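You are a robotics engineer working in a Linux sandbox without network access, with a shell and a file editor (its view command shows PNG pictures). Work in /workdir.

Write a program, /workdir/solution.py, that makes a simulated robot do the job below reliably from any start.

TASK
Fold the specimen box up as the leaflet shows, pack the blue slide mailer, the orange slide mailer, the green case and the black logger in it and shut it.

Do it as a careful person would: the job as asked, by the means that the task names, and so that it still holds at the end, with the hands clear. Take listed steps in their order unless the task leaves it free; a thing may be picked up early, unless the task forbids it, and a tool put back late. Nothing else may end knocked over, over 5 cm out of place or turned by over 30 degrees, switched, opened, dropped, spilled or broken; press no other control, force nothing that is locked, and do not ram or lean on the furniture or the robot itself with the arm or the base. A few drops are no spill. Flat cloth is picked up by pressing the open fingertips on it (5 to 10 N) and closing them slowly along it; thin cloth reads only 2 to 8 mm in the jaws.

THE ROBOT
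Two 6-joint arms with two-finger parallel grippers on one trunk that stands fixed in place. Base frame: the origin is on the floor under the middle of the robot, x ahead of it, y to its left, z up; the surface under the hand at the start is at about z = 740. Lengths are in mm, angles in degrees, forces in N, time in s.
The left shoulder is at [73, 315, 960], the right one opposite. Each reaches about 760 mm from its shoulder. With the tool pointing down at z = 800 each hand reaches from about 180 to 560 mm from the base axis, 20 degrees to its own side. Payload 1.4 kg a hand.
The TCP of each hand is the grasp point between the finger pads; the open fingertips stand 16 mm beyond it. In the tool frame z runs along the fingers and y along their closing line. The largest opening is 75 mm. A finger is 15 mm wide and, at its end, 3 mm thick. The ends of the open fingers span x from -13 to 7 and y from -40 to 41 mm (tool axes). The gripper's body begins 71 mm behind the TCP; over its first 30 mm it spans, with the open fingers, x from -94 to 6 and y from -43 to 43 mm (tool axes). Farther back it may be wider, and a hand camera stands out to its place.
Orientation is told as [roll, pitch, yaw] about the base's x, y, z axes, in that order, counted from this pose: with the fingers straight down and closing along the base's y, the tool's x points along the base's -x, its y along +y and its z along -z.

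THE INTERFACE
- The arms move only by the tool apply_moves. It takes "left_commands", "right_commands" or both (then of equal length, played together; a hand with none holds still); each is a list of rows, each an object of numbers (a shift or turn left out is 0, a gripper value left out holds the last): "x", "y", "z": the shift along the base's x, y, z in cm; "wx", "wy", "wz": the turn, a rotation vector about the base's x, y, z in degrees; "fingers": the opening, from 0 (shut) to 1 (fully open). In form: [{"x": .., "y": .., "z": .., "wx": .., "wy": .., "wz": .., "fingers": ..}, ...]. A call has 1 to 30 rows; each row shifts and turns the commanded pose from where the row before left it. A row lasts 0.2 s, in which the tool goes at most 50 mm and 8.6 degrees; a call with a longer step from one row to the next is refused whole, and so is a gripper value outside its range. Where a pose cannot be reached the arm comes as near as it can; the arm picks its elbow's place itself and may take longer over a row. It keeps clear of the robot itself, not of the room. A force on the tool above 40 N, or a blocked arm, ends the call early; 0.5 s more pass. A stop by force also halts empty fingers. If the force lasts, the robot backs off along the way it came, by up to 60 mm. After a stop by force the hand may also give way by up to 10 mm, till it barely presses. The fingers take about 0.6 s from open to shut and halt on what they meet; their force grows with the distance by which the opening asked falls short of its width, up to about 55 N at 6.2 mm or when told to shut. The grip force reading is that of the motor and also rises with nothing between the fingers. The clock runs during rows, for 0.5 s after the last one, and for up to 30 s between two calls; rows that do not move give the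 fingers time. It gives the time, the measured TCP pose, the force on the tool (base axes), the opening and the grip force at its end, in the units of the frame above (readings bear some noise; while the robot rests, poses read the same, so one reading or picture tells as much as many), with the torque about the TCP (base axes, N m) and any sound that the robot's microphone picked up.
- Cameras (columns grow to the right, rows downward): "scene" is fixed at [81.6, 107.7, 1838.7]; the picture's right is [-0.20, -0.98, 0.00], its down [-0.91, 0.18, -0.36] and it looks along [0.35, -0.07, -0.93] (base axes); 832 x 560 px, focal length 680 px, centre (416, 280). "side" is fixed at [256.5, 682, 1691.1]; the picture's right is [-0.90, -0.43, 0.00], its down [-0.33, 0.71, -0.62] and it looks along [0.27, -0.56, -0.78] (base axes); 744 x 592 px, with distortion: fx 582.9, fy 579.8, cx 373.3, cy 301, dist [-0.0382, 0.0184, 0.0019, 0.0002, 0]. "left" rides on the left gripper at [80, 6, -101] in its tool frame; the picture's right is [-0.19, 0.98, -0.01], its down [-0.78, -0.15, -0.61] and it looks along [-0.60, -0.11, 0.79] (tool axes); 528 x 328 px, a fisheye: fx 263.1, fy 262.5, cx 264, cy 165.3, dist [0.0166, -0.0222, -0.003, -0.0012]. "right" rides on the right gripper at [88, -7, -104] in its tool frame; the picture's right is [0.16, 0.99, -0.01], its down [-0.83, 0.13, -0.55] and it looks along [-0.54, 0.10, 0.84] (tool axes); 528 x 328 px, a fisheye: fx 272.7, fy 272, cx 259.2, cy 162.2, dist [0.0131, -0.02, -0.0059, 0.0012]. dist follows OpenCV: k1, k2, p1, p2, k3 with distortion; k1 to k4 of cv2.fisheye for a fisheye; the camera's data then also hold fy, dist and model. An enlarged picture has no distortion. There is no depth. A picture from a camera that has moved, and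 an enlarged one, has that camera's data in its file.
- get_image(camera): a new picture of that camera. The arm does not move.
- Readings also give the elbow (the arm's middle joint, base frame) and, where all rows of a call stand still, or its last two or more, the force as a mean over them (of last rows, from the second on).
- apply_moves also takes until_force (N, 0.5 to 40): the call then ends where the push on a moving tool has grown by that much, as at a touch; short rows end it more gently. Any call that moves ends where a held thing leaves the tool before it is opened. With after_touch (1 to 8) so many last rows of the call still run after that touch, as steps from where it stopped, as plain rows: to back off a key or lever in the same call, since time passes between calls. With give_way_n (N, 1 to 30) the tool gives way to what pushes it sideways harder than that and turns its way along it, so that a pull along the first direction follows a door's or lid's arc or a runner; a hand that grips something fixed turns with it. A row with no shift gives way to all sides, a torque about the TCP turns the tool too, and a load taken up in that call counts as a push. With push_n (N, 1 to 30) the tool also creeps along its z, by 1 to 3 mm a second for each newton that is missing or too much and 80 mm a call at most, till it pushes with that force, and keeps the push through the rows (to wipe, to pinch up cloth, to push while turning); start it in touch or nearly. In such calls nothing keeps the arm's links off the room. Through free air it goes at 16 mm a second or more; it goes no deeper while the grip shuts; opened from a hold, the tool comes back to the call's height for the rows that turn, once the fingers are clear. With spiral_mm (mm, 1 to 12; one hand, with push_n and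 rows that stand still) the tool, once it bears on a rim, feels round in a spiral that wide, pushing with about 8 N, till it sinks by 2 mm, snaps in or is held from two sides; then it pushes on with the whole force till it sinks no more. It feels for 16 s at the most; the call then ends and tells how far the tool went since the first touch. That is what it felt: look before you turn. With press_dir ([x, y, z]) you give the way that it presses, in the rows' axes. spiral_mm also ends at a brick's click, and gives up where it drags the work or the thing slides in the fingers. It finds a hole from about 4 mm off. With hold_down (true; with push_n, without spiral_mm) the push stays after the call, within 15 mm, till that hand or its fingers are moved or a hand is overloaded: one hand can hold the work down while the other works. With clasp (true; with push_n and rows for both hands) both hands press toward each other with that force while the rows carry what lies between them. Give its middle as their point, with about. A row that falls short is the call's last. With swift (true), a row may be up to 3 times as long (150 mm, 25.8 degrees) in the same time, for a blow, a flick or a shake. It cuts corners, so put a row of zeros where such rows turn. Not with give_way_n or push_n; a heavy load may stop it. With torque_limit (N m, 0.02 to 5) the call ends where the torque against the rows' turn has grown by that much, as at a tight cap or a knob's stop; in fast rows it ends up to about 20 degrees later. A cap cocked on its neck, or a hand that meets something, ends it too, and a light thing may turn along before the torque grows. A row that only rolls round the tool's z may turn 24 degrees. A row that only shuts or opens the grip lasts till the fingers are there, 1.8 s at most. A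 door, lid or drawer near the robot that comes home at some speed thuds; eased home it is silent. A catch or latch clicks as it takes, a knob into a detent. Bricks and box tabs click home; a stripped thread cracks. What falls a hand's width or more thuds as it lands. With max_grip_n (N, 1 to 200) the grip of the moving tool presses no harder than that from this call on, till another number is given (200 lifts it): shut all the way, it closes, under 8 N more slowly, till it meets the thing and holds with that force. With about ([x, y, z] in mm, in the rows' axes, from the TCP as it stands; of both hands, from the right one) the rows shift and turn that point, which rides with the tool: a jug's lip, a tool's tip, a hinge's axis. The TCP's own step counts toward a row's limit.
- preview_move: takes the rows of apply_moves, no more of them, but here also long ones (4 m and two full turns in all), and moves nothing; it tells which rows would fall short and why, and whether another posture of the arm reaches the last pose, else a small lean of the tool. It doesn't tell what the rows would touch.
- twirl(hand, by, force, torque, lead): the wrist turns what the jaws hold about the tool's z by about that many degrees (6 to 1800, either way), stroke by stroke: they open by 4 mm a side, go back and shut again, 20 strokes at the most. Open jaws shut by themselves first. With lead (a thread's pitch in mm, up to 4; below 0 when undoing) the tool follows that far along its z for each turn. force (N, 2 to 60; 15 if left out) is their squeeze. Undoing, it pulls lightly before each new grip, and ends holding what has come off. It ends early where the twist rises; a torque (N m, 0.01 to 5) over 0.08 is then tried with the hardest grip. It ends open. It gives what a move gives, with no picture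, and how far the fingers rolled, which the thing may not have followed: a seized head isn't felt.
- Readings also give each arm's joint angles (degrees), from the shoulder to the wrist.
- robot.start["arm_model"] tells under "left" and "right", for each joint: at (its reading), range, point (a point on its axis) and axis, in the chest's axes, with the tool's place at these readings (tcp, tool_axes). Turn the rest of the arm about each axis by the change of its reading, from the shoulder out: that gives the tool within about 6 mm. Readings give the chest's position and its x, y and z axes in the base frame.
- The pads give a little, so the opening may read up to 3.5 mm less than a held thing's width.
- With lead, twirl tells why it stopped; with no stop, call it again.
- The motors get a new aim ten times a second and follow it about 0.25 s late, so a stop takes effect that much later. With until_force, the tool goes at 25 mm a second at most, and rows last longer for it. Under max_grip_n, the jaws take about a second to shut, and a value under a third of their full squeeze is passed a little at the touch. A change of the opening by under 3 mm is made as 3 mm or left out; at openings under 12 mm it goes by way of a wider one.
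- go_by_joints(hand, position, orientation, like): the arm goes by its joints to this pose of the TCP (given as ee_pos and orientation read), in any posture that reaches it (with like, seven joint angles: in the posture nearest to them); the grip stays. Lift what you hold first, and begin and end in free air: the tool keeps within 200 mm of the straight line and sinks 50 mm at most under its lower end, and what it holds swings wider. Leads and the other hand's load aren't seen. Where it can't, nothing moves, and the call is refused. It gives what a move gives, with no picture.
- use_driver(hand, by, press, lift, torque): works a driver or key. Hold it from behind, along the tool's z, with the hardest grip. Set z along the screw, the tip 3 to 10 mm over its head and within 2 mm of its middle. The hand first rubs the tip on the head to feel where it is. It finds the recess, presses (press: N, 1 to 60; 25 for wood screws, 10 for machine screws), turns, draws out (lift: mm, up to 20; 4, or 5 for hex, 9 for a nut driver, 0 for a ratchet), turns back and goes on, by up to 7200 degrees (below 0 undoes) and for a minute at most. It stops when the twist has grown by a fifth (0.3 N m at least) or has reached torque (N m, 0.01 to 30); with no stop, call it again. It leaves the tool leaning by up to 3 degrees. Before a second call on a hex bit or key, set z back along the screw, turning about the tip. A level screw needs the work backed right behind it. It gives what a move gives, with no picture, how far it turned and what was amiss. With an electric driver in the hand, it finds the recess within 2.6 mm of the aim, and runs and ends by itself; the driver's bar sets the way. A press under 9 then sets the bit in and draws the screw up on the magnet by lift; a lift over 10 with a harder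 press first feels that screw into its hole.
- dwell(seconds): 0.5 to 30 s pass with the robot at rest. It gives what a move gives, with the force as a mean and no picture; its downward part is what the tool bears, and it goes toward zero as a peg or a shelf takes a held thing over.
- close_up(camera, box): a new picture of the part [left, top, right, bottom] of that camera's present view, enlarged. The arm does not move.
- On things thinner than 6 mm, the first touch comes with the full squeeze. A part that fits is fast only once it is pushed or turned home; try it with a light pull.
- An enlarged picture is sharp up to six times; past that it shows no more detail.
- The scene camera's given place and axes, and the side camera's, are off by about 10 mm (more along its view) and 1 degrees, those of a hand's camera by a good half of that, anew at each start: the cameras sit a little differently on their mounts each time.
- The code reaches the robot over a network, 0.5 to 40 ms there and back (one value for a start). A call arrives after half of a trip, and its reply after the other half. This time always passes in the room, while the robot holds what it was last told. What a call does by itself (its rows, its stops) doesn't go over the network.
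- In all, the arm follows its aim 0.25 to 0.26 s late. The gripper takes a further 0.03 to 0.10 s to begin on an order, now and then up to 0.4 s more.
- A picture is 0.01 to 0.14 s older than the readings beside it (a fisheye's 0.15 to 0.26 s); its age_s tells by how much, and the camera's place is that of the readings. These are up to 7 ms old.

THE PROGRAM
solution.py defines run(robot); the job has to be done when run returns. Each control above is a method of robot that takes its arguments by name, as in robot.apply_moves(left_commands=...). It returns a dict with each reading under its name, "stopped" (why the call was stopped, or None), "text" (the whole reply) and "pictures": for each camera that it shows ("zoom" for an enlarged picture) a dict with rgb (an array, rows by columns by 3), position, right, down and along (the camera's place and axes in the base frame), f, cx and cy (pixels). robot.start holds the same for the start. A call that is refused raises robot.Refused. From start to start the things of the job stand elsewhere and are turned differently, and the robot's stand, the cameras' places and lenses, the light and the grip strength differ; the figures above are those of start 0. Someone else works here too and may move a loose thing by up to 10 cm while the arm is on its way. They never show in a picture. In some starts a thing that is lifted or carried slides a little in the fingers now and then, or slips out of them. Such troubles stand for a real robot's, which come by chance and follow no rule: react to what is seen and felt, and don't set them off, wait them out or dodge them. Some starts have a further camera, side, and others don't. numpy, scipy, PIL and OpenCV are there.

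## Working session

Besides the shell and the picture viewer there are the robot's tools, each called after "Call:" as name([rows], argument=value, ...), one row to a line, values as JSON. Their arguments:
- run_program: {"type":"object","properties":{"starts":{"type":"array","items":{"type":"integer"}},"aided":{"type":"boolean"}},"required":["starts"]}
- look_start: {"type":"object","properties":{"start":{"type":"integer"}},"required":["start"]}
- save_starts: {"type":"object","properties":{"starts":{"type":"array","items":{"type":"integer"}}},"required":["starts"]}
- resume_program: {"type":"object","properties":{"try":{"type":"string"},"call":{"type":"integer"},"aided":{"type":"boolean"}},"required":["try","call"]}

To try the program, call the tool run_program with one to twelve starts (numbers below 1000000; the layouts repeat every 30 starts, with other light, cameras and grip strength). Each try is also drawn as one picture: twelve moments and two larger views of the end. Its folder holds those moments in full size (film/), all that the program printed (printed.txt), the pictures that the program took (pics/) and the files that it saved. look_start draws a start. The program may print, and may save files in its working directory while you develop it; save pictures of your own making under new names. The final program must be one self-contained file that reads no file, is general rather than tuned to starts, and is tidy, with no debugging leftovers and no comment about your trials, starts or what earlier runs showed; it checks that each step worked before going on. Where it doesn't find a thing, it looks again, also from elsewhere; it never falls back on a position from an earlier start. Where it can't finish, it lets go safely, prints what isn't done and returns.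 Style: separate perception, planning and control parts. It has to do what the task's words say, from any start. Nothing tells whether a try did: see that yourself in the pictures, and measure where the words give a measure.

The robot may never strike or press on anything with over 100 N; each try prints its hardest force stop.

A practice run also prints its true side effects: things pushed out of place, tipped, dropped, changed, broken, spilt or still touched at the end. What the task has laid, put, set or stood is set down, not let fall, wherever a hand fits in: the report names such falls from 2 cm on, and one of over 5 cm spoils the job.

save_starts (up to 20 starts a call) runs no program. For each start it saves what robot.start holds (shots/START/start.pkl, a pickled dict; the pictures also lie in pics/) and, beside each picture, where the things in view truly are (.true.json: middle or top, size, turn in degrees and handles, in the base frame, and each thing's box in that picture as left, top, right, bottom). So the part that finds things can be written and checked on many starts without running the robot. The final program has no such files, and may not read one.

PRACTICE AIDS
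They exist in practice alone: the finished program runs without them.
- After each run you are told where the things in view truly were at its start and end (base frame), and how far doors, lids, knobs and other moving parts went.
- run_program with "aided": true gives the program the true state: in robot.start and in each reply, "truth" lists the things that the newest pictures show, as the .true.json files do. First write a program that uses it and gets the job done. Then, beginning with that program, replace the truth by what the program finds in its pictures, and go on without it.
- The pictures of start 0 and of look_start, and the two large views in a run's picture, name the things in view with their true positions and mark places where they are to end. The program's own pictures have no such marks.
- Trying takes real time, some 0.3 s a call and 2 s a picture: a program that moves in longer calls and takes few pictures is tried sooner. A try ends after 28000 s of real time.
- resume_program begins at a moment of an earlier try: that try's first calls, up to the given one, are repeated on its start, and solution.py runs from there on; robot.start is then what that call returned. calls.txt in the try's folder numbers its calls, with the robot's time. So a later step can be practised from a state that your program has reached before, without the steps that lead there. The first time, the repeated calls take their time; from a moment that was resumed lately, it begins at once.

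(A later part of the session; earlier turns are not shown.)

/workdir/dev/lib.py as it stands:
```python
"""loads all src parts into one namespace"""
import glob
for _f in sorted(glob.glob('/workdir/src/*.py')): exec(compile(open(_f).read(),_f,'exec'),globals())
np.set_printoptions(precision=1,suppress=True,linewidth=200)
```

```bash
cd /workdir && cat src/d1_grips.py src/d2_plans.py src/c_clearance.py
```

```text
# ======================================================================================
# Planning: grips on the card
# ======================================================================================


class Grip(namedtuple('Grip', 'panel point along camera')):
    """A pinch on a panel: place of the fingertips, their direction and the camera's side, in flat coordinates."""

    def on(self, box, force=(0, 0, 0)):
        return box.aim(self.point, self.along, self.camera, self.panel).pushing(force)


def leaning(direction, toward, angle):
    """The direction of fingers whose hand leans over toward one side."""
    return cos(angle) * direction - sin(angle) * toward


def wall_grip(name, end, lean, v=0.0, depth=26.0):
    """On a side wall, by the hand at that end of the box (1: the lid's, -1: the front)."""
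    out = PANELS[name].out
    return Grip(name, (142.3 - depth) * out + v * V, leaning(-out, end * V, lean), end * V)


def ear_grip(name, lean=0.0):
    """On an ear's top edge. The wrist's range decides on which side the camera is."""
    panel = PANELS[name]
    top = PANELS[panel.parent].out
    near = top @ U < 0
    point = 126 * top + (78.1 + (38 if near else 44)) * panel.out
    return Grip(name, point, leaning(-top, panel.out, lean), -panel.out if near else panel.out)


def wing_grip(name):
    """On a wing's front end."""
    out = PANELS[name].out
    return Grip(name, 113 * out + 243 * V, leaning(-out, V, 68), V - out)


FRONT_GRIP = Grip('front', vec(0, -105, 3.4), V, -U)            # on the finished, double front wall
FLAP_GRIP = Grip('flap', vec(-10, 305, 0), leaning(-V, -U, 45), -U)


def propped(flat, tool):
    """The state of a blank that stands on its far crease with its near wall in the fingers, and that grip."""
    tip, along = flat.local(tool.point()) - 91.5 * U, tool.R[:, 2] @ flat.R
    a, d = tip[::2], unit(along[::2])
    to_crease = -(a @ d) - np.sqrt(max((a @ d) ** 2 - a @ a + 183 ** 2, 0))
    to_crease = np.clip(to_crease, 10, 45)
    tipped = heading((a + to_crease * d) * (-1, 1))
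    box = flat.tipped('far side', tipped).folded({'near side': heading(d * (1, -1)) - tipped})
    return box, wall_grip('near side', 1, np.degrees(np.arcsin(-along[1])), tip[1], 50.8 - to_crease)


def behind_lid(box, reach, push, down=None):
    """Aim and opening of a hand that pushes the back wall with one fingertip and has the other on the lid."""
    wall, lid = box.point(vec(0, 120, -3), 'back'), box.point(vec(0, 132.5 + reach, -3), 'lid')
    chord = (lid - wall) @ box.R
    lean, opening = min(heading(chord[1:] * (-1, 1)), 72), min(np.linalg.norm(chord) - 3, FULL_OPENING)
    R = tool_axes(box.way(leaning(leaning(-W, V, lean), -U, 12)), box.way(-U))
    lower_tip = TIP - np.sign(R[2, 1]) * (opening / 2 + CARD) * V
    return Aim.of(wall, R, lower_tip, box.way(vec(0, -push, -(reach / 30 if down is None else down)))), opening


def touching(hand, point, force=(0, 0, 0)):
    """Shut fingertips on a point, the hand leaning toward its shoulder as far as the reach needs."""
    inward = (shoulder(hand) - point) * vec(1, 1, 0)
    lean = np.interp(np.linalg.norm(inward), (380, 610, 690), (8, 38, 56))
    roll = np.interp(lean, (34, 54), (0, 68))
    along = leaning(-W, unit(inward), lean)
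    R = rot(SIDE[hand] * roll * along) @ tool_axes(along, inward)
    return Aim.of(point, R, TIP + 6 * U, force)


def springs_back_to(angle, held=0.0):
    """The angle that a crease keeps after it was held at another for so many seconds."""
    return np.interp(held, (0, 4, 12, 30), (0.54, 0.59, 0.61, 0.64)) * max(angle - 11, 0)
# ======================================================================================
# Planning: looking, dragging the blank, moving the items
# ======================================================================================

# Way of the lean, lean, way of the camera, height, and how much nearer than the middle of the picture the hand is.
OUTLOOKS = [(0, 5, 0, 170, 60), (0, 15, 45, 65, 0), (0, 25, 90, 80, 0), (0, 50, 95, 150, 0), (-70, 35, 20, 70, 40),
            (-60, 30, -70, 70, 40), (0, 25, -80, 70, 0), (0, 50, -95, 150, 0), (60, 50, -50, 130, 60),
            (60, 25, -40, 65, 100), (70, 40, 0, 70, 0), (50, 25, 50, 65, 120)]
# Where each item goes in the box: u, v and the turn of its length from u.
BERTHS = {'green case': (-47, 32, 0), 'black logger': (-47, -25, 90),
          'blue slide mailer': (29, 33, 0), 'orange slide mailer': (26, -22, 0)}
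Transfer = namedtuple('Transfer', 'hand pick put width opening place')
Pull = namedtuple('Pull', 'hand pick points place')


def fits(model, aim, opening, room, things=(), gap=3.0):
    """Whether an arm can stand at an aim, clear of the robot, the table and these things."""
    q, reach = model.inverse(aim)
    if reach < 5:
        return False
    posture = Posture(model.forward(q), opening)
    return (posture.gap_to_level(room.table, fingers=False) > 10 and posture.gap_to(PLATE, False) > 26
            and all(posture.gap_to(thing) > gap for thing in things))


def outlooks(model, room):
    """Widely different poses from which a hand's camera sees the flat blank."""
    target, side = room.box.point(34 * V), SIDE[model.hand]
    inward = unit((shoulder(model.hand) - target) * vec(1, 1, 0))
    for way, lean, camera, height, nearer in OUTLOOKS:
        R = tool_axes(leaning(-W, rot(-side * way * W) @ inward, lean), rot(-side * camera * W) @ inward)
        sight = R @ vec(-0.57, 0, 0.82)
        for shift in sorted(range(-175, 101, 25), key=abs):
            x, y, _ = target + (nearer + shift) * inward - min(height / max(-sight[2], 0.1), 130) * sight
            aim = Aim.of(vec(min(x, 470), y, room.table + height), R)
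            if fits(model, aim.shifted(-30 * W), FULL_OPENING, room) and fits(model, aim, FULL_OPENING, room, room.blocks.values(), 30):
                yield aim
                break


def working_pose(room):
    """Where the box is folded: across the robot's front, with the lid to the side that it is nearer to."""
    side = np.sign(room.box.R[1, 1]) or 1.0
    home = Box(np.diag([1.0, side, 1.0]), vec(395, 0, room.table + CARD))
    short = vec(25, 45, 25) - room.inside_edge(home.point(np.outer((-165, 0, 200), V)))
    return home.moved(max(0, *short) * U)


def on_the_way(box, shift, turn, count=4):
    return [box.moved(k * shift, k * turn * W) for k in np.linspace(0, 1, count + 1)]


def drag_strokes(room, box, goal):
    """Shifts and turns that bring the blank nearer to a pose, keeping it on the table and off the leaflet; the best first."""
    def margins(state):
        leaflet = room.blocks.get('leaflet')
        gap = np.inf if leaflet is None else min(leaflet.distances(state.all_corners()).min(), state.distances(leaflet.skin()).min())
        return np.minimum(vec(gap, room.inside_edge(state.point(55 * V))), (12, 28))

    def left(stroke):
        return np.hypot(np.linalg.norm(shift - stroke[0]), 4 * (turn - stroke[1]))

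    shift, turn = box.way_to(goal)
    stride = shift * min(1, 110 / (np.linalg.norm(shift) + 1e-9))
    strokes = [(stride * (x, y, 0) + aside * U, t * np.clip(turn, -28, 28))
               for x in (1, 0.5, 0) for y in (1, 0) for t in (1, 0.5, 0) for aside in (0, -30, 30)]
    safe = [stroke for stroke in sorted(strokes, key=left) if left(stroke) < left((0, 0)) - 3
            and all((margins(state) > margins(box) - 2).all() for state in on_the_way(box, *stroke, 2)[1:])]
    return safe + strokes[:1]


def drag_spots(room, models, states):
    """For each hand, a flat point at which it can press on the blank all along these states; None if there are none."""
    spots = [vec(u, v, CARD) for u in (-60, 10, 70, 115) for v in (-160, -110, -40, 40, 110, 200, 260) if u < 90 or abs(v) < 120]
    options = {}
    for hand, model in models.items():
        paths = ((spot, [touching(hand, state.point(spot)) for state in states[::len(states) - 1]]) for spot in spots)
        options[hand] = [(spot, [Posture(model.forward(model.inverse(aim)[0]), 0) for aim in path]) for spot, path in paths
                         if all(room.inside_edge(aim.point()) > 22 and aim.R[2, 2] < -cos(38)
                                and fits(model, aim, 0, room, room.blocks.values(), 8) for aim in path)]

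    def awkwardness(pair):
        a, b = pair[0][0], pair[1][0]
        return abs(np.linalg.norm(a - b) - 310) + 0.5 * np.linalg.norm((a + b) / 2 - 45 * V) + 0.2 * (abs(a[0]) + abs(b[0]))

    for pair in sorted(((a, b) for a in options['left'] for b in options['right']), key=awkwardness):
        if all(a.gap_to_arm(b) > 35 for a, b in zip(pair[0][1], pair[1][1])):
            return {hand: spot for hand, (spot, _) in zip(HANDS, pair)}
    return None


def swept_space(room, home):
    """All that the blank and the hands take up of the table on the way to the working pose and at work."""
    box, swept = room.box, [Block(home.point(vec(0, 50, 0)), vec(165, 280, 20), home.R)]
    for _ in range(8):
        swept += on_the_way(box, *drag_strokes(room, box, home)[0])[1:]
        box, (shift, turn) = swept[-1], swept[-1].way_to(home)
        if np.linalg.norm(shift) < 10 and abs(turn) < 3:
            break
    return swept + on_the_way(home, 0 * U, 24 * home.R[1, 1])


def parking_places(room, name, swept, bare):
    """Poses for an item on the bare table, out of the way and in easy reach; the nearest first."""
    item = room.blocks[name]
    points = bare + item.half[2] * W
    outward = (points - np.where(points[:, 1:2] > 0, shoulder('left'), shoulder('right'))) * vec(1, 1, 0)
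    reach = np.linalg.norm(outward, axis=1)
    clear = np.min([thing.distances(points) - 78 for thing in swept] + [room.inside_edge(points) - 60, 600 - reach]
                   + [block.distances(points) - 65 for other, block in room.blocks.items() if other != name], axis=0)
    cost = np.linalg.norm(points - item.middle, axis=1) + 3 * np.maximum(np.abs(reach - 400) - 70, 0)
    return [Block(points[k], item.half, rot((heading(outward[k]) + turn) * W))
            for k in np.argsort(np.where(clear > 0, cost, np.inf))[:min(90, (clear > 0).sum()):3] for turn in (0, 90)]


def clear_of_walls(box, item):
    """How far an item in the box is from where the wings and the flap come down, and from the back."""
    u, v, _ = box.local(item.skin()).T
    return vec(81 - np.abs(u).max(), v.min() + 60, 73 - v.max())


def berths(room, name):
    """Poses for an item in the box, clear of the walls and of what is in it; its own berth first."""
    def cost(place):
        gaps = [*clear_of_walls(room.box, place), *(place.gap(block) for other, block in room.blocks.items() if other != name)]
        return np.linalg.norm(place.middle - own) + 40 * abs(place.R[:, 0] @ crosswise) + 30 * np.maximum(5 - np.array(gaps), 0).sum()

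    half, (u, v, turn) = room.blocks[name].half, BERTHS[name]
    own, yaw = room.box.point(vec(u, v, CARD + half[2])), heading(room.box.way(U)) + turn
    crosswise = rot(yaw * W)[:, 1]
    shifts = [shift for shift in grid((120, 6), (90, 6), (0, 1)) if abs(u + shift[0]) < 60 and abs(v + shift[1]) < 50]
    return sorted((Block(own + room.box.way(shift), half, rot((yaw + more) * W)) for shift in shifts for more in (0, 90)), key=cost)[:40]


def item_grips(item):
    """Aims that have an item between the pads, with its width there; the most upright first."""
    for lean in (0, 12, -12, 22, -22, 30, 37):
        for length, width in ((0, 1), (1, 0)):
            for way in (item.R[:, length], -item.R[:, length]):
                if 2 * item.half[width] < FULL_OPENING - 13:
                    aim = Aim.of(item.middle + 3 * W, tool_axes(leaning(-W, way, lean), way), vec(-3, 0, 9))
                    lowest = min(aim.point(TIP + x * U)[2] for x in (-6, 6))
                    yield aim.shifted((item.middle[2] - item.half[2] + 3.5 - lowest) * W), 2 * item.half[width]


def plan_transfer(room, models, name, places):
    """A hand and a grip that take an item to the first of these places that they can; None if there are none."""
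    def can(hand, aim, opening, gap):
        return (fits(models[hand], aim, opening, room, things, gap) and fits(models[hand], aim.shifted(4 * W), opening, room, [room.box], 2)
                and fits(models[hand], aim.shifted(75 * W), opening, room, things + [room.box]))

    item, things = room.blocks[name], [block for other, block in room.blocks.items() if other != name]
    hands = sorted(HANDS, key=lambda hand: np.linalg.norm(item.middle - shoulder(hand)))
    picks = []
    for aim, width in item_grips(item):
        for hand in hands:
            openings = (min(width + spare, FULL_OPENING) for spare in (28, 18, 10))
            picks += [(hand, aim, width, opening) for opening in openings if can(hand, aim, opening, 3)][:1]
    for place in places:
        for hand, aim, width, opening in picks:
            for R in (place.R @ item.R.T, place.R @ rot(180 * W) @ item.R.T):
                put = aim._replace(p=place.middle + R @ (aim.p - item.middle), R=R @ aim.R)
                if can(hand, put, width + 8, 0):
                    return Transfer(hand, aim, put, width, opening, place)
    return None


def plan_pull(room, models, name):
    """A hand, and its fingertips' way, to drag an item that is too far off to be gripped; None if there is none."""
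    item, things = room.blocks[name], [room.box] + [block for other, block in room.blocks.items() if other != name]
    hand = min(HANDS, key=lambda hand: np.linalg.norm(item.middle - shoulder(hand)))
    inward = (shoulder(hand) - item.middle) * vec(1, 1, 0)
    most = np.clip(np.linalg.norm(inward) - 450, 60, 200)
    pulls = sorted(((share * most, turn) for share in (1, 0.7, 0.45, 0.25) for (turn,) in grid((60, 15))), key=lambda p: -p[0] * cos(p[1]))
    for length, turn in pulls:
        states = [item._replace(middle=item.middle + k * rot(turn * W) @ unit(inward)) for k in np.r_[0, steps(0, length, 15)]]
        points = [state.middle + item.half[2] * W for state in states]
        gaps = np.array([[thing.distances(state.skin()).min() for thing in things] + [room.inside_edge(state.skin()).min()] for state in states])
        if (gaps > np.minimum(gaps[0] - 2, 16)).all() and all(fits(models[hand], touching(hand, p), 0, room, things) for p in points):
            return Pull(hand, touching(hand, points[0]), points, states[-1])
    return None
# ======================================================================================
# Planning: clearances and paths through free air
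# ======================================================================================

# Capsules (link, one end, other end, radius). Links: upper arm, forearm, wrist, hand, two fingers.
CAPSULES = [(0, (0, 0, 0), (264, 0, 0), 45), (1, (0, 0, 0), (15, 0, 55), 50), (1, (30, 0, 55), (252, 0, 0), 36),
            (2, (0, -15, 0), (0, 15, 0), 36), (2, (74, 0, 45), (74, 0, 75), 36), (2, (25, 0, 45), (50, 0, 70), 32),
            (3, (-44, 0, -166), (-44, 0, -95), 33), (3, (-80, 26, -76), (-8, 26, -76), 21),
            (3, (-80, -26, -76), (-8, -26, -76), 21), (3, (-14, 0, -115), (85, 0, -113), 10),
            (3, (95, 0, -112), (96, 0, -111), 22)]
CAPSULES += [(link, *c) for link in (4, 5) for c in (
    ((0, 2, 14), (0, 12, -55), 8), ((-10, 3, 5), (-50, 10, -45), 8), ((-85, 10, -60), (0, 15, -58), 15))]
CAPSULE_LINK = np.array([c[0] for c in CAPSULES])
CAPSULE_ENDS = np.array([c[1:3] for c in CAPSULES], float)
CAPSULE_RADIUS = np.array([c[3] for c in CAPSULES], float)
FINGERS_FROM = 11
PLATE = Block(vec(40, 0, 853), vec(122, 427, 42), np.eye(3))        # it carries the arms


def finger_skin():
    """Points on one finger, its pad at y = 0."""
    points = []
    for depth in np.arange(0, 55, 4.0):
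        back, front, thick = -6 - 0.94 * depth, 6 + 0.1 * depth, 3 + 0.3 * depth
        points += [(x, y, 17 - depth) for x in np.linspace(back, front, 4) for y in (0, thick)]
    return np.array(points)


FINGER_SKIN = finger_skin()


def link_frames(chain, opening):
    joints, across = chain.points[1:5], chain.axes[1]
    origins, frames = list(joints[:3]), []
    for a, b in zip(joints, joints[1:]):
        x = unit(b - a)
        frames.append(np.stack([x, across, cross(x, across)], 1))
    half = chain.R[:, 1] * opening / 2
    origins += [chain.p, chain.p + half, chain.p - half]
    frames += [chain.R, chain.R, chain.R * vec(1, -1, 1)]
    return np.array(origins), np.array(frames)


class Posture:
    """The space that an arm takes up, with points of its load in the tool frame."""

    def __init__(self, chain, opening, load=np.zeros((0, 3))):
        origins, frames = link_frames(chain, opening)
        self.ends = origins[CAPSULE_LINK, None] + np.einsum('kij,knj->kni', frames[CAPSULE_LINK], CAPSULE_ENDS)
        self.fingers = np.vstack([FINGER_SKIN @ frames[k].T + origins[k] for k in (4, 5)])
        self.load = load @ chain.R.T + chain.p

    def balls(self, fine=True, whole=False):
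        """Centres and radii of balls that fill the arm from the elbow on; with `fine`, the fingers' true skin is used."""
        keep = np.arange(len(CAPSULES)) > (-1 if whole else 1)
        if fine:
            keep[FINGERS_FROM:] = False
            keep[[-1, -4]] = True
        a, b = self.ends[keep, 0], self.ends[keep, 1]
        centres = (a + (b - a) * np.linspace(0, 1, 7)[:, None, None]).reshape(-1, 3)
        radii = np.tile(CAPSULE_RADIUS[keep], 7)
        if fine:
            return np.vstack([centres, self.fingers, self.load]), np.r_[radii, np.zeros(len(self.fingers) + len(self.load))]
        return centres, radii

    def gap_to_arm(self, other):
        a, c = self.ends[:, None, 0], other.ends[None, :, 0]
        d1, d2, r = self.ends[:, None, 1] - a, other.ends[None, :, 1] - c, a - c
        l1, l2, b = (d1 * d1).sum(-1), (d2 * d2).sum(-1), (d1 * d2).sum(-1)
        r1, r2 = (d1 * r).sum(-1), (d2 * r).sum(-1)
        s = np.clip((b * r2 - r1 * l2) / np.maximum(l1 * l2 - b * b, 1e-9), 0, 1)
        t = np.clip((b * s + r2) / l2, 0, 1)
        s = np.clip((b * t - r1) / l1, 0, 1)
        distance = np.linalg.norm(r + d1 * s[..., None] - d2 * t[..., None], axis=-1)
        return (distance - CAPSULE_RADIUS[:, None] - CAPSULE_RADIUS).min()

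    def gap_to(self, thing, fine=True):
        centres, radii = self.balls(fine)
        return (thing.distances(centres) - radii).min()

    def gap_to_level(self, height, fingers=True):
        centres, radii = self.balls()
        return (centres[:, 2] - radii)[fingers | (radii > 0)].min() - height


class Room:
    """What is known of the things around the arms."""

    def __init__(self):
        self.table = 740.0                      # height of the table top
        self.edge = None                        # a point on its near edge, and the way from there onto it
        self.box = None
        self.blocks = {}                        # the leaflet and the items, by name

    def inside_edge(self, points):
        return (points - self.edge[0]) @ self.edge[1]

    def gaps(self, posture, other):
        """For each obstacle, how much more room a travelling arm has than it needs."""
        gaps = [posture.gap_to_arm(other) - 28, posture.gap_to(PLATE, False) - 28, posture.gap_to_level(self.table) - 35]
        return np.array(gaps + [posture.gap_to(thing) - 20 for thing in (self.box, *self.blocks.values()) if thing is not None])


def parked(hand, wide=False):
    """A pose at the robot's side from which the arm does not hide the box, or with `wide`, the table."""
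    x, y = (110, 540) if wide else (260, 420)
    point = vec(x, y * SIDE[hand], 935)
    return Aim.of(point, tool_axes(-W, vec(-1, 0 if wide else 0.6 * SIDE[hand], 0)))


def joint_line(q0, q1, stride=1.0):
    count = int(np.ceil((np.abs(q1 - q0) / vec(4, 4, 4, 7, 7, 7)).max() / stride + 1e-6))
    return q0 + (q1 - q0) * np.linspace(0, 1, count + 1)[1:, None]


def free_path(model, q0, q1, gaps):
    """Joint angles along a way through free air, or None. Near its ends it may be as tight as they are."""
    def needed(q):
        return np.minimum(0, np.minimum(*(g - 3 + 0.5 * np.abs(q - end)[:3].max() for g, end in ends)))

    def clear(a, b):
        key = a.tobytes() + b.tobytes()
        if key not in known:
            known[key] = all((gaps(q) >= needed(q)).all() for q in chance.permutation(joint_line(a, b, 0.6)))
        return known[key]

    def retreats(q):
        aim = model.aim(q)
        inward = unit((shoulder(model.hand) - aim.p) * vec(1, 1, 0))
        found = [q]
        for back, up in ((0, 40), (60, 0), (0, 90), (70, 70), (0, 150)):
            options = (model.inverse(aim.backed(back).shifted(up * W + pull * inward)) for pull in (0, 30, 60))
            found += [there for there, reach in options if reach > 6][:1]
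        return found

    def length(route):
        return sum(len(joint_line(a, b)) for a, b in zip(route, route[1:]))

    known, ends, chance = {}, [(gaps(q0), q0), (gaps(q1), q1)], np.random.default_rng(0)
    rest = model.inverse(parked(model.hand))[0]
    pairs = [(a, b) for a in retreats(q0) for b in retreats(q1)]
    detours = (q0 + q1 + rest) / 3 + chance.normal(size=(60, 6)) * vec(20, 15, 15, 20, 20, 40)
    for middle in [[], [rest]] + [[q] for q in np.clip(detours, JOINT_LOW + 10, JOINT_HIGH - 10)]:
        for route in sorted(([q0, a, *middle, b, q1] for a, b in pairs), key=length):
            if all(clear(a, b) for a, b in zip(route, route[1:])):
                return np.vstack([joint_line(a, b) for a, b in zip(route, route[1:]) if a is not b])
    return None
```

```bash
cd /workdir && cat src/f1_eyes.py src/h_packing.py src/i_job.py dev/harness.py
```

```text
class Eyes:
    """Takes pictures and keeps what is known of the room up to date."""

    def __init__(self, arms, room):
        self.arms, self.room = arms, room
        self.told = {camera: View(arms.reply['pictures'][camera]) for camera in ('scene', *HANDS)}
        self.told_at = {hand: read_pose(arms.reply, hand) for hand in HANDS}
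        self.scene = self.told['scene']         # the scene camera, placed where it truly is
        self.locked = set()                     # panels that can no longer turn
        self.bare = np.zeros((0, 3))            # places where the table was seen to be empty

    def whole_view(self, camera):
        """Where a camera now is and looks, without a new picture."""
        if camera == 'scene':
            return self.scene
        (p0, R0), (p, R), view = self.told_at[camera], read_pose(self.arms.reply, camera), self.told[camera]
        return self.corrected(camera, view.placed(R @ R0.T @ view.R, p + R @ R0.T @ (view.t - p0)))

    def corrected(self, camera, view):
        if camera == 'scene':
            return view.placed(self.scene.R @ self.told['scene'].R.T @ view.R, self.scene.t)
        return view.placed(*self.arms.arm[camera].model.camera(read_pose(self.arms.reply, camera), view))

    def take(self, camera, points=None):
        """A picture with its camera as told, enlarged to these points if they fill only part of it."""
        whole, frame = self.whole_view(camera), None
        if points is not None:
            size = whole.free.shape[::-1]
            pixels = np.clip(whole.project(points), 0, size)
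            if 30 < np.ptp(pixels, axis=0).min() and np.ptp(pixels, axis=0).max() < (size[0] if camera == 'scene' else 270):
                frame = [int(x) for x in (*pixels.min(0), *pixels.max(0))]
        reply = self.arms.call('close_up', camera=camera, box=frame) if frame else self.arms.call('get_image', camera=camera)
        return View(reply['pictures']['zoom' if frame else camera])

    def unmasked(self, camera, told):
        view = self.corrected(camera, told)
        for posture in self.arms.postures():
            view.hide(posture)
        return view

    def look(self, camera, points=None, margin=30):
        around = None if points is None else (points[:, None] + margin * np.array([U, -U, V, -V])).reshape(-1, 3)
        return self.unmasked(camera, self.take(camera, around))

    def table_colour(self, view, around):
        room, points = self.room, around * vec(1, 1, 0) + self.room.table * W + grid((150, 8), (250, 8), (0, 1))
        keep = view.sees(points) & (room.box.distances(points) > 12)
        return commonest_colour(view, points[keep & (room.inside_edge(points) > 0) if room.edge else keep])

    def find_blank(self):
        """Finds the flat blank, and from it how the scene camera truly stands to the table."""
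        view = self.look('scene')
        guesses = (search_pose(Box(rot(yaw * W), vec(450, 70, self.room.table + CARD)), [view], 270, 90, 12)[0] for yaw in (0, 180))
        box = max((search_pose(guess, [view], 20, 4, 4) for guess in guesses), key=lambda found: found[1])[0]
        view = self.look('scene', box.all_corners())
        box = fit_edges(lambda x: (box.moved(x[:3], x[3] * W), [view]), [20, 20, 20, 5], (10, 6, 4, 3)).box
        fit = locate_camera(view, box, 1, 8)
        if agreement(fit)[1] < 0.55:
            raise Trouble('the flat box is not seen')
        self.scene = self.scene.placed(fit.views[0].R @ view.R.T @ self.scene.R, fit.views[0].t)
        self.room.box, self.room.table = Box(box.R * vec(np.sign(box.R[1, 1]), 1, 1), box.t), box.t[2] - CARD

    def sight_blank(self, hand, turn, shift):
        """Where the blank shows a hand's camera to be; None if it is not seen well."""
        told = self.take(hand)
        fit = locate_camera(self.unmasked(hand, told), self.room.box, turn, shift)
        count, share = agreement(fit)
        return Sighting(hand, read_pose(self.arms.reply, hand), told, fit.views[0]) if count > 60 and share > 0.72 else None

    def calibrate(self, sightings):
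        """Corrects the arms, and moves the box, the scene camera and the sightings to where they truly are."""
        room, middle = self.room, self.room.box.t
        models, shift, turn = calibrate(room.box, sightings)
        for hand, model in models.items():
            self.arms.arm[hand].remodel(model)
        self.scene, room.box, room.table = self.scene.nudged(turn, shift, middle), room.box.moved(shift, turn), room.table + shift[2]
        return [s._replace(found=s.found.nudged(turn, shift, middle)) for s in sightings]

    def survey(self, camera='scene'):
        """Finds the table's edge, the leaflet, the items and the free places."""
        room, view = self.room, self.look(camera)
        top = TopView(view, self.table_colour(view, room.box.t + 100 * U), vec(520, 80, room.table), (420, 740), 2.0)
        if camera == 'scene':
            room.edge = find_table_edge(top, room.box)
            self.bare = top.points[::8, ::8][cv2.blur(top.bare, (55, 55))[::8, ::8] > 0.93]
        leaflet = find_leaflet(top, room.box)
        if leaflet:
            room.blocks['leaflet'] = leaflet
        self.find_items(ITEM_SIZES, view)

    def find_items(self, names, view, near=None):
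        """Looks for items all over the table, or near a point of their floor. Returns the names of those found."""
        def on_table(points):
            leaflet = room.blocks.get('leaflet')
            return (room.inside_edge(points) > -5) & (leaflet is None or leaflet.distances(points) > 5)

        room, found = self.room, []
        around, half = (vec(500, 60, room.table), (340, 680)) if near is None else (near, (30, 30))
        table = self.table_colour(view, room.box.t + 100 * U if near is None else near)
        for name in names if table is not None else ():
            item = find_item(view, table, name, around, half, on_table if near is None else None)
            if item:
                room.blocks[name] = item
                found.append(name)
        return found

    def check_item(self, name, cameras):
        """Whether one of these cameras sees an item about where it is thought to be."""
        item = self.room.blocks[name]
        return any(self.find_items([name], self.look(camera, item.skin(), 55), item.middle - item.half[2] * W) for camera in cameras)

    def see(self, *worked):
        """Finds the box's pose and folds anew; the creases that were just worked may be far from where they are expected."""
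        room = self.room
        doubts = {name: 1.5 if name in self.locked else 15 if name in worked else 6 for name in PANEL_NAMES[1:]}
        for _ in range(2):
            corners = room.box.all_corners()
            cameras = ['scene'] + [hand for hand in HANDS if self.whole_view(hand).sees(corners).mean() > 0.25]
            views = [self.look(camera, corners) for camera in cameras]
            fit = track(room.box, views, doubts)
            self.note('see', views, doubts, fit)
            if agreement(fit)[1] > 0.4:
                yaw = fit.box.way_to(room.box)[1]
                room.box = Box(rot(-yaw * W) @ room.box.R, vec(*fit.box.t[:2], room.box.t[2]), fit.box.angles)
                return fit
            level = Box(rot((heading(room.box.R[:, 1]) - 90) * W) * vec(np.linalg.det(room.box.R), 1, 1),
                        vec(*room.box.t[:2], room.table + CARD), room.box.angles)
            room.box = search_pose(level, [self.look('scene', corners, 130)], 130, 45, 7)[0]
        raise Trouble('the box is not seen as expected')
# ======================================================================================
# The job: the items
# ======================================================================================

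ITEM_GRIP_FORCE = 18
OVER_THE_WALLS = 75 * W


class Packer:
    """Moves the items out of the blank's way, and later into the box."""

    def __init__(self, hands, eyes):
        self.hands, self.arms, self.room, self.eyes = hands, hands.arms, hands.room, eyes
        self.packed = set()

    def find(self, name):
        """Looks for an item from above, then with the arms out of the way, then with the hands' cameras."""
        def seen_by(camera):
            return self.eyes.find_items([name], self.eyes.look(camera))

        if seen_by('scene'):
            return
        self.hands.park(*HANDS, wide=True)
        if seen_by('scene'):
            return
        for hand in HANDS:
            for y in (520, 330, 140, -20):
                with suppress(Trouble):
                    self.hands.travel(hand, touching(hand, vec(360, y * SIDE[hand], self.room.table + 170)))
                    if seen_by(hand):
                        return
            self.hands.park(hand, wide=True)
        raise Trouble(f'the {name} is not seen')

    def bring(self, name, places):
        """Moves an item to one of some places, or else to where it can be gripped better. Tells whether it has arrived."""
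        def planned():
            models = self.arms.models()
            direct = plan_transfer(room, models, name, places(name))
            plan = (direct or plan_transfer(room, models, name, parking_places(room, name, [room.box], self.eyes.bare))
                    or plan_pull(room, models, name))
            if plan is None:
                raise Trouble(f'no hand can take the {name}')
            return plan, plan is direct

        room = self.room
        self.find(name)
        plan, arrives = planned()
        for _ in range(4):
            hand, over = plan.hand, plan.pick.shifted(55 * W)
            self.hands.park(HANDS[hand == 'left'], wide=True)
            self.hands.travel(hand, over, FULL_OPENING)
            if not self.eyes.check_item(name, (hand, 'scene')):
                self.find(name)
            plan, arrives = planned()
            now = self.arms.aim(plan.hand)
            if np.linalg.norm(now.point() - plan.pick.point() - 55 * W) < 20 and np.linalg.norm(turn_of(now.R @ plan.pick.R.T)) < 20:
                (self.transfer if isinstance(plan, Transfer) else self.pull)(name, plan)
                return arrives
        raise Trouble(f'the {name} does not stay in its place')

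    def pull(self, name, plan):
        """Drags an item nearer with the fingertips on its top."""
        hand, force = plan.hand, 2.5 * unit(plan.points[-1] - plan.points[0]) - 5 * W
        self.arms.move({hand: [plan.pick.shifted(40 * W)]}, {hand: 0}, rest=3)
        self.arms.move({hand: [plan.pick.shifted(5 * W), plan.pick.pushing(-5 * W)]
                        + [touching(hand, point, force) for point in plan.points[1:]]}, speed=60, rest=2)
        self.hands.lift_off(hand, height=60)
        self.room.blocks[name] = plan.place
        self.eyes.note('pulled', plan.place.middle, 120)

    def transfer(self, name, plan):
        arms, hand, item = self.arms, plan.hand, self.room.blocks.pop(name)
        arms.move({hand: [plan.pick.shifted(35 * W)]}, {hand: plan.opening}, rest=2)
        arms.move({hand: [plan.pick]}, speed=45)
        arms.grip(hand, 0, rest=7, max_grip_n=ITEM_GRIP_FORCE)
        self.eyes.note('gripped', item.middle, 120)
        try:
            if abs(arms.width(hand) - plan.width) > 11:
                raise Trouble(f'the {hand} hand missed the {name}')
            arms.arm[hand].load = (item.skin() - plan.pick.p) @ plan.pick.R
            arms.move({hand: [plan.pick.shifted(36 * W)]}, speed=60)
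            self.hands.travel(hand, plan.put.shifted(OVER_THE_WALLS if self.room.box.distances(plan.place.middle) < 25 else 36 * W))
            if arms.width(hand) < 10:
                raise Trouble(f'the {name} slipped out of the fingers')
            self.set_down(hand, plan.put)
            item = plan.place
        except Trouble:
            if len(arms.arm[hand].load) and arms.width(hand) > 10:
                self.hands.travel(hand, plan.pick.shifted(36 * W))
                self.set_down(hand, plan.pick)
            raise
        finally:
            self.room.blocks[name] = item

    def set_down(self, hand, aim):
        arms = self.arms
        arms.move({hand: [aim.shifted(25 * W)]}, speed=70)
        arms.move({hand: [aim.pushing(-1.0 * W)]}, speed=35, rest=2)
        self.eyes.note('set down', aim.p, 120)
        arms.arm[hand].load = np.zeros((0, 3))
        arms.grip(hand, min(arms.width(hand) + 9, FULL_OPENING), rest=3, max_grip_n=200)
        arms.move({hand: [aim.shifted(20 * W), aim.shifted(OVER_THE_WALLS)]}, speed=70)

    def in_the_way(self, swept):
        items = {name: block for name, block in self.room.blocks.items() if name in ITEM_SIZES}
        return [name for name, item in items.items() if min(thing.distances(item.skin()).min() for thing in swept) < 14]

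    def clear_the_way(self, swept):
        for name in sorted(self.in_the_way(swept), key=lambda name: self.room.blocks[name].middle[0]):
            self.bring(name, lambda name: parking_places(self.room, name, swept, self.eyes.bare))

    def is_inside(self, name):
        return name in self.room.blocks and clear_of_walls(self.room.box, self.room.blocks[name]).min() > -4

    def pack(self, name, choice):
        """Brings an item to one of its best few berths, and looks whether it lies there."""
        if self.bring(name, lambda name: berths(self.room, name)[:choice]):
            hand = min(HANDS, key=lambda hand: np.linalg.norm(self.arms.aim(hand).p - self.room.box.t))
            self.arms.grip(hand, FULL_OPENING)
            if not self.eyes.check_item(name, (hand, 'scene')):
                self.find(name)
            if self.is_inside(name):
                self.packed.add(name)
# ======================================================================================
# The job: its steps in their order
# ======================================================================================

Step = namedtuple('Step', 'what act is_done creases tries', defaults=((), 4))


class Job:
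    def __init__(self, robot):
        self.arms, self.room = Arms(robot), Room()
        self.hands, self.eyes = Hands(self.arms, self.room), Eyes(self.arms, self.room)
        self.packer, self.folder = Packer(self.hands, self.eyes), None

    def get_ready(self):
        """Finds the things, and learns from the flat blank how far the arms and the cameras are misread."""
        hands, eyes = self.hands, self.eyes
        self.arms.resync()
        hands.park(*sorted(HANDS, key=lambda hand: -SIDE[hand] * self.arms.aim(hand).p[1]), wide=True)
        for _ in range(3):
            eyes.find_blank()
            eyes.survey()
            if self.calibrate():
                break
        else:
            raise Trouble('the hands\' cameras do not find the flat box')
        eyes.survey()
        self.folder = Folder(hands, eyes)
        for name in ITEM_SIZES:
            if name not in self.room.blocks:
                self.packer.find(name)

    def calibrate(self):
        """Tells whether it has worked: each hand saw the blank from several sides, and the blank lay still."""
        hands, eyes, sightings = self.hands, self.eyes, []
        for hand in HANDS:
            before = len(sightings)
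            for aim in list(outlooks(self.arms.arm[hand].model, self.room)):
                with suppress(Trouble):
                    hands.travel(hand, aim, FULL_OPENING)
                    self.arms.wait(0.5)
                    sighting = eyes.sight_blank(hand, *((10.5, 25) if len(sightings) < before + 3 else (3, 10)))
                    if sighting:
                        sightings = eyes.calibrate(sightings + [sighting])
            hands.park(hand, wide=True)
            if len(sightings) < before + 3:
                return False
        box = self.room.box
        eyes.see()
        shift, turn = box.way_to(self.room.box)
        return np.linalg.norm(shift) < 3 and abs(turn) < 1

    def place_blank(self):
        self.eyes.find_items(ITEM_SIZES, self.eyes.look('scene'))
        if self.packer.in_the_way(swept := swept_space(self.room, self.folder.home)):
            self.packer.clear_the_way(swept)
            self.hands.park(*HANDS)
        else:
            self.folder.drag()

    def blank_is_placed(self):
        return self.folder.is_placed() and not self.packer.in_the_way(swept_space(self.room, self.folder.home))

    def steps(self):
        folder, packer = self.folder, self.packer
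        yield Step('bring the blank into reach', self.place_blank, self.blank_is_placed, tries=14)
        yield Step('fold up the side walls', folder.fold_sides, folder.sides_are_up, ('near side', 'far side'))
        for end in ('front', 'back'):
            yield Step(f'fold in the {end} ears', partial(folder.fold_ears, end), lambda end=end: not folder.open_ears(end),
                       (f'near {end} ear', f'far {end} ear'))
        yield Step('roll and lock the front wall', folder.fold_front, folder.front_is_locked, ('front', 'ridge', 'inner'))
        yield Step('raise the back wall and the lid', folder.raise_back, folder.back_is_raised, ('back',))
        for side in ('near', 'far'):
            yield Step(f'fold in the {side} wing', partial(folder.crease_wing, side),
                       lambda side=side: folder.angle(side + ' wing') > WING_IN, (side + ' wing',))
        yield Step('fold in the flap', folder.crease_flap, lambda: folder.angle('flap') > FLAP_IN, ('back', 'lid', 'flap'))
        for name in BERTHS:
            yield Step(f'pack the {name}', partial(packer.pack, name, 6), lambda name=name: name in packer.packed, tries=8)
        yield Step('shut the lid', folder.shut, folder.is_shut, ('back', 'lid', 'flap'))

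    def achieve(self, step):
        """Works at a step till the pictures show that it is done."""
        for _ in range(step.tries):
            if step.is_done():
                return
            try:
                step.act()
                self.eyes.see(*step.creases)
            except Trouble as trouble:
                print(f'Trying to {step.what}: {trouble}.')
                self.eyes.note('trouble')
                self.hands.let_go()
                self.eyes.see(*PANELS)
        if not step.is_done():
            raise Trouble('several tries did not work')


def run(robot):
    job, left = Job(robot), []
    try:
        job.get_ready()
        left = list(job.steps())
        while left:
            job.achieve(left[0])
            del left[0]
        print('The box is folded, packed and shut.')
    except Trouble as trouble:
        job.hands.let_go()
        print(f'Stopped: {trouble}. Not done: ' + ('; '.join(step.what for step in left) or 'the whole job') + '.')
"""practice harness: compares with truth, keeps state for resume, compact log"""
import lib
from lib import *
import pickle, sys, glob, traceback, time, io, os
TRUE={'front':'front wall','ridge':'wall top','inner':'inner wall','back':'back wall','lid':'lid','flap':'lid flap'}
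def truename(n,mirror):
    if n in TRUE: return TRUE[n]
    s,r=n.split(' ',1); return ('right' if (s=='far')!=mirror else 'left')+' '+{'wing':'lid wing'}.get(r,r)
SHORT=lambda n:''.join(w[0] for w in n.split()) if ' ' in n else n
def tidy(o): return re.sub(r' +',' ',re.sub(r'\.0?([ \],])',r'\1',o)).replace('[ ','[').replace('-0 ','0 ').replace('-0]','0]')
class Spy:
    def __init__(s,robot): s.r=robot; s.start=robot.start; s.n=0; s.truth=robot.start.get('truth') or []; s.Refused=robot.Refused; s.pics=0; s.seen={}
    def __getattr__(s,name):
        def f(**k):
            r=getattr(s.r,name)(**k); s.n+=1
            if r.get('pictures'): s.pics+=1
            else: s.seen={}
            s.seen.update({t['name'].replace('specimen box ',''):t for t in r.get('truth') or []})
            snd=[l[:160] for l in r['text'].split('\n') if l.strip() and not l.startswith(('left','right','chest','clock'))] if name in('apply_moves','dwell') else 0
            if snd: print(f'   [{s.n}]',snd)
            return r
        return f
def pack_view(v): return dict(R=v.R,t=v.t,focal=v.focal,centre=v.centre,fisheye=v.fisheye,rgb=cv2.imencode('.png',v.rgb.astype(np.uint8))[1],free=cv2.imencode('.png',v.free)[1])
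def unpack_view(d):
    v=View(dict(right=d['R'][:,0],down=d['R'][:,1],along=d['R'][:,2],position=d['t'],f=d['focal'][0],fy=d['focal'][1],cx=d['centre'][0]+.5,cy=d['centre'][1]+.5,rgb=cv2.imdecode(d['rgb'],1)))
    v.fisheye=d['fisheye']; v.free=cv2.imdecode(d['free'],0); return v
class Dev:
    trust=False; snaps=True; gauge=None
D=Dev()
def true_angles(spy,box):
    T=spy.seen; m=np.linalg.det(box.R)<0
    return {n:T[truename(n,m)]['now'] for n in PANELS if n!='base' and truename(n,m) in T and 'now' in T[truename(n,m)]}
def to_work(p): return D.gauge[0]@vec(*p)+D.gauge[1]
def true_pose(spy,box):
    t=spy.seen.get('specimen box')
    if not t or D.gauge is None: return None,0
    return Box(D.gauge[0]@rot(t['yaw']*W)*vec(np.linalg.det(box.R),1,1),to_work(t['centre'])),t['tilt']
def head(s,tag): return f"[{s.arms.robot.n}|{s.arms.reply['clock']:.0f}s|p{s.arms.robot.pics}] {tag}:"
def note(s,tag,P=None,half=200,fit=None):
    spy,box=s.arms.robot,s.room.box
    if tag=='see':
        A=true_angles(spy,box); tb,tilt=true_pose(spy,box); b=fit.box; o=head(s,'see')+' %d/%.2f'%agreement(fit)+f' v{len(P)}'
        if tb:
            sh,tu=tb.way_to(b)
            if np.linalg.norm(sh)>2 or abs(tu)>1.2 or tilt>1: o+=f' ERR {sh[:2].round()} {tu:.1f} tilt {tilt}'
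        sh,tu=box.way_to(b)
        if np.linalg.norm(sh)>4 or abs(tu)>2: o+=f' moved {sh[:2].round()} {tu:.0f}'
        for n in PANEL_NAMES[1:]:
            if n in A and abs(A[n]-b.angles[n])>4: o+=f" {SHORT(n)}={b.angles[n]:.0f}!{A[n]:.0f}"
            elif abs(box.angles[n]-b.angles[n])>5 or half[n]>10 and abs(b.angles[n])>3: o+=f" {SHORT(n)}={b.angles[n]:.0f}"+('' if n in A else '?')
        print(tidy(o))
        pickle.dump(dict(views=[pack_view(v) for v in P],doubts=half,box=(box.R,box.t,box.angles),fit=(b.R,b.t,b.angles),true=tb and (tb.R,tb.t),A=A),open(f'see{spy.n:04d}.pkl','wb'))
        if D.trust: b.angles.update({n:a for n,a in A.items() if abs(a-b.angles[n])>4})
        return
    if D.snaps: s.look('scene',np.array([box.point(50*V+30*W) if P is None else P]),half*1.25)
    A=true_angles(spy,box); tb,tilt=true_pose(spy,box); o=head(s,tag)
    if tb:
        sh,tu=box.way_to(tb)
        if np.linalg.norm(sh)>3 or abs(tu)>2: o+=f' off{sh[:2].round()} {tu:.0f}'
        if tilt>1: o+=f' t{tilt:.0f}'
    last=getattr(D,'last',{}); o+=''.join(f' {SHORT(n)}={a:.0f}' for n,a in A.items() if abs(a-last.get(n,0))>2); D.last={**last,**{n:a for n,a in A.items() if abs(a-last.get(n,0))>2}}
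    for h in HANDS:
        a=s.arms.aim(h)
        if min(np.linalg.norm(a.p-parked(h,w).p) for w in(0,1))>5: o+=f" |{h[0]} e{(s.arms.where(h).point()-a.point()).round()} F{s.arms.force(h).round()} g{s.arms.width(h):.0f}"
    print(tidy(o))
Eyes.note=note
class P_(pickle.Pickler):
    def persistent_id(s,o): return 'robot' if isinstance(o,Spy) else None
def dump(job):
    for v in [*job.eyes.told.values(),job.eyes.scene]: v.rgb=v.light=None; v._edge_maps={}
    f=io.BytesIO(); P_(f).dump((job,D.gauge,job.arms.robot.n,getattr(D,'last',{}))); import zlib; return zlib.compress(f.getvalue())
def restore(blob,spy):
    import zlib
    u=pickle.Unpickler(io.BytesIO(zlib.decompress(blob))); u.persistent_load=lambda i:spy; job,D.gauge,spy.n,D.last=u.load(); return job
def key(r): return np.r_[r['left_ee_pos'],r['right_ee_pos'],r['left_orientation'],r['right_orientation']]
def mark(job,k,tag):
    D.hist.append(dict(clock=job.arms.reply['clock'],key=key(job.arms.reply),k=k,n=job.arms.robot.n,blob=dump(job))); pickle.dump(D.hist,open('hist.pkl','wb'))
    print(f'== {k} {tag}: call {job.arms.robot.n} ({time.time()-D.t0:.0f}s real)')
def go(robot,until=99,resume=None,trust=False,snaps=True):
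    """resume=(run folder prefix, step number)"""
    sys.stdout=open('out.txt','w',buffering=1); spy=Spy(robot); D.trust,D.snaps,D.t0,D.hist=trust,snaps,time.time(),[]; k0=0
    try:
        if resume:
            H=pickle.load(open(glob.glob(f'/workdir/runs/{resume[0]}/hist.pkl')[0],'rb')); k0=resume[1]; D.hist=[h for h in H if h['k']<k0]
            job=restore([h for h in H if h['k']==k0][0]['blob'],spy)
        else:
            job=Job(spy); job.get_ready(); b=job.room.box; T=spy.seen
            if 'specimen box' in T:
                t=T['specimen box']; c=vec(*t['centre']); ys=[wrap(heading(vec(*T[n]['centre'])-c)-a-t['yaw']) for n,a in(('lid',90),('lid flap',90),('inner wall',-90)) if n in T]
                G=rot((heading(b.R[:,1])-90-t['yaw']-(np.mean(ys) if ys else 0))*W); D.gauge=G,b.t-G@c
                print(tidy(f'box {b.t.round()} gauge {(b.t-c).round()} {heading(G[:,0]):.1f} edge {job.room.edge[0][0]:.0f} home {job.folder.home.t[0]:.0f} lid {job.folder.lid} items '+' '.join(str((k.middle-to_work(T[n]['centre'])).round()) for n,k in job.room.blocks.items() if n in T)))
        D.job=job
        for k,step in enumerate(job.steps()):
            if k<k0: continue
            mark(job,k,step.what)
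            if k>=until: break
            job.achieve(step._replace(tries=min(step.tries,getattr(D,'tries',{}).get(k,99))))
        else: print('== DONE')
    except Exception: traceback.print_exc(limit=-3,file=sys.stdout)
```

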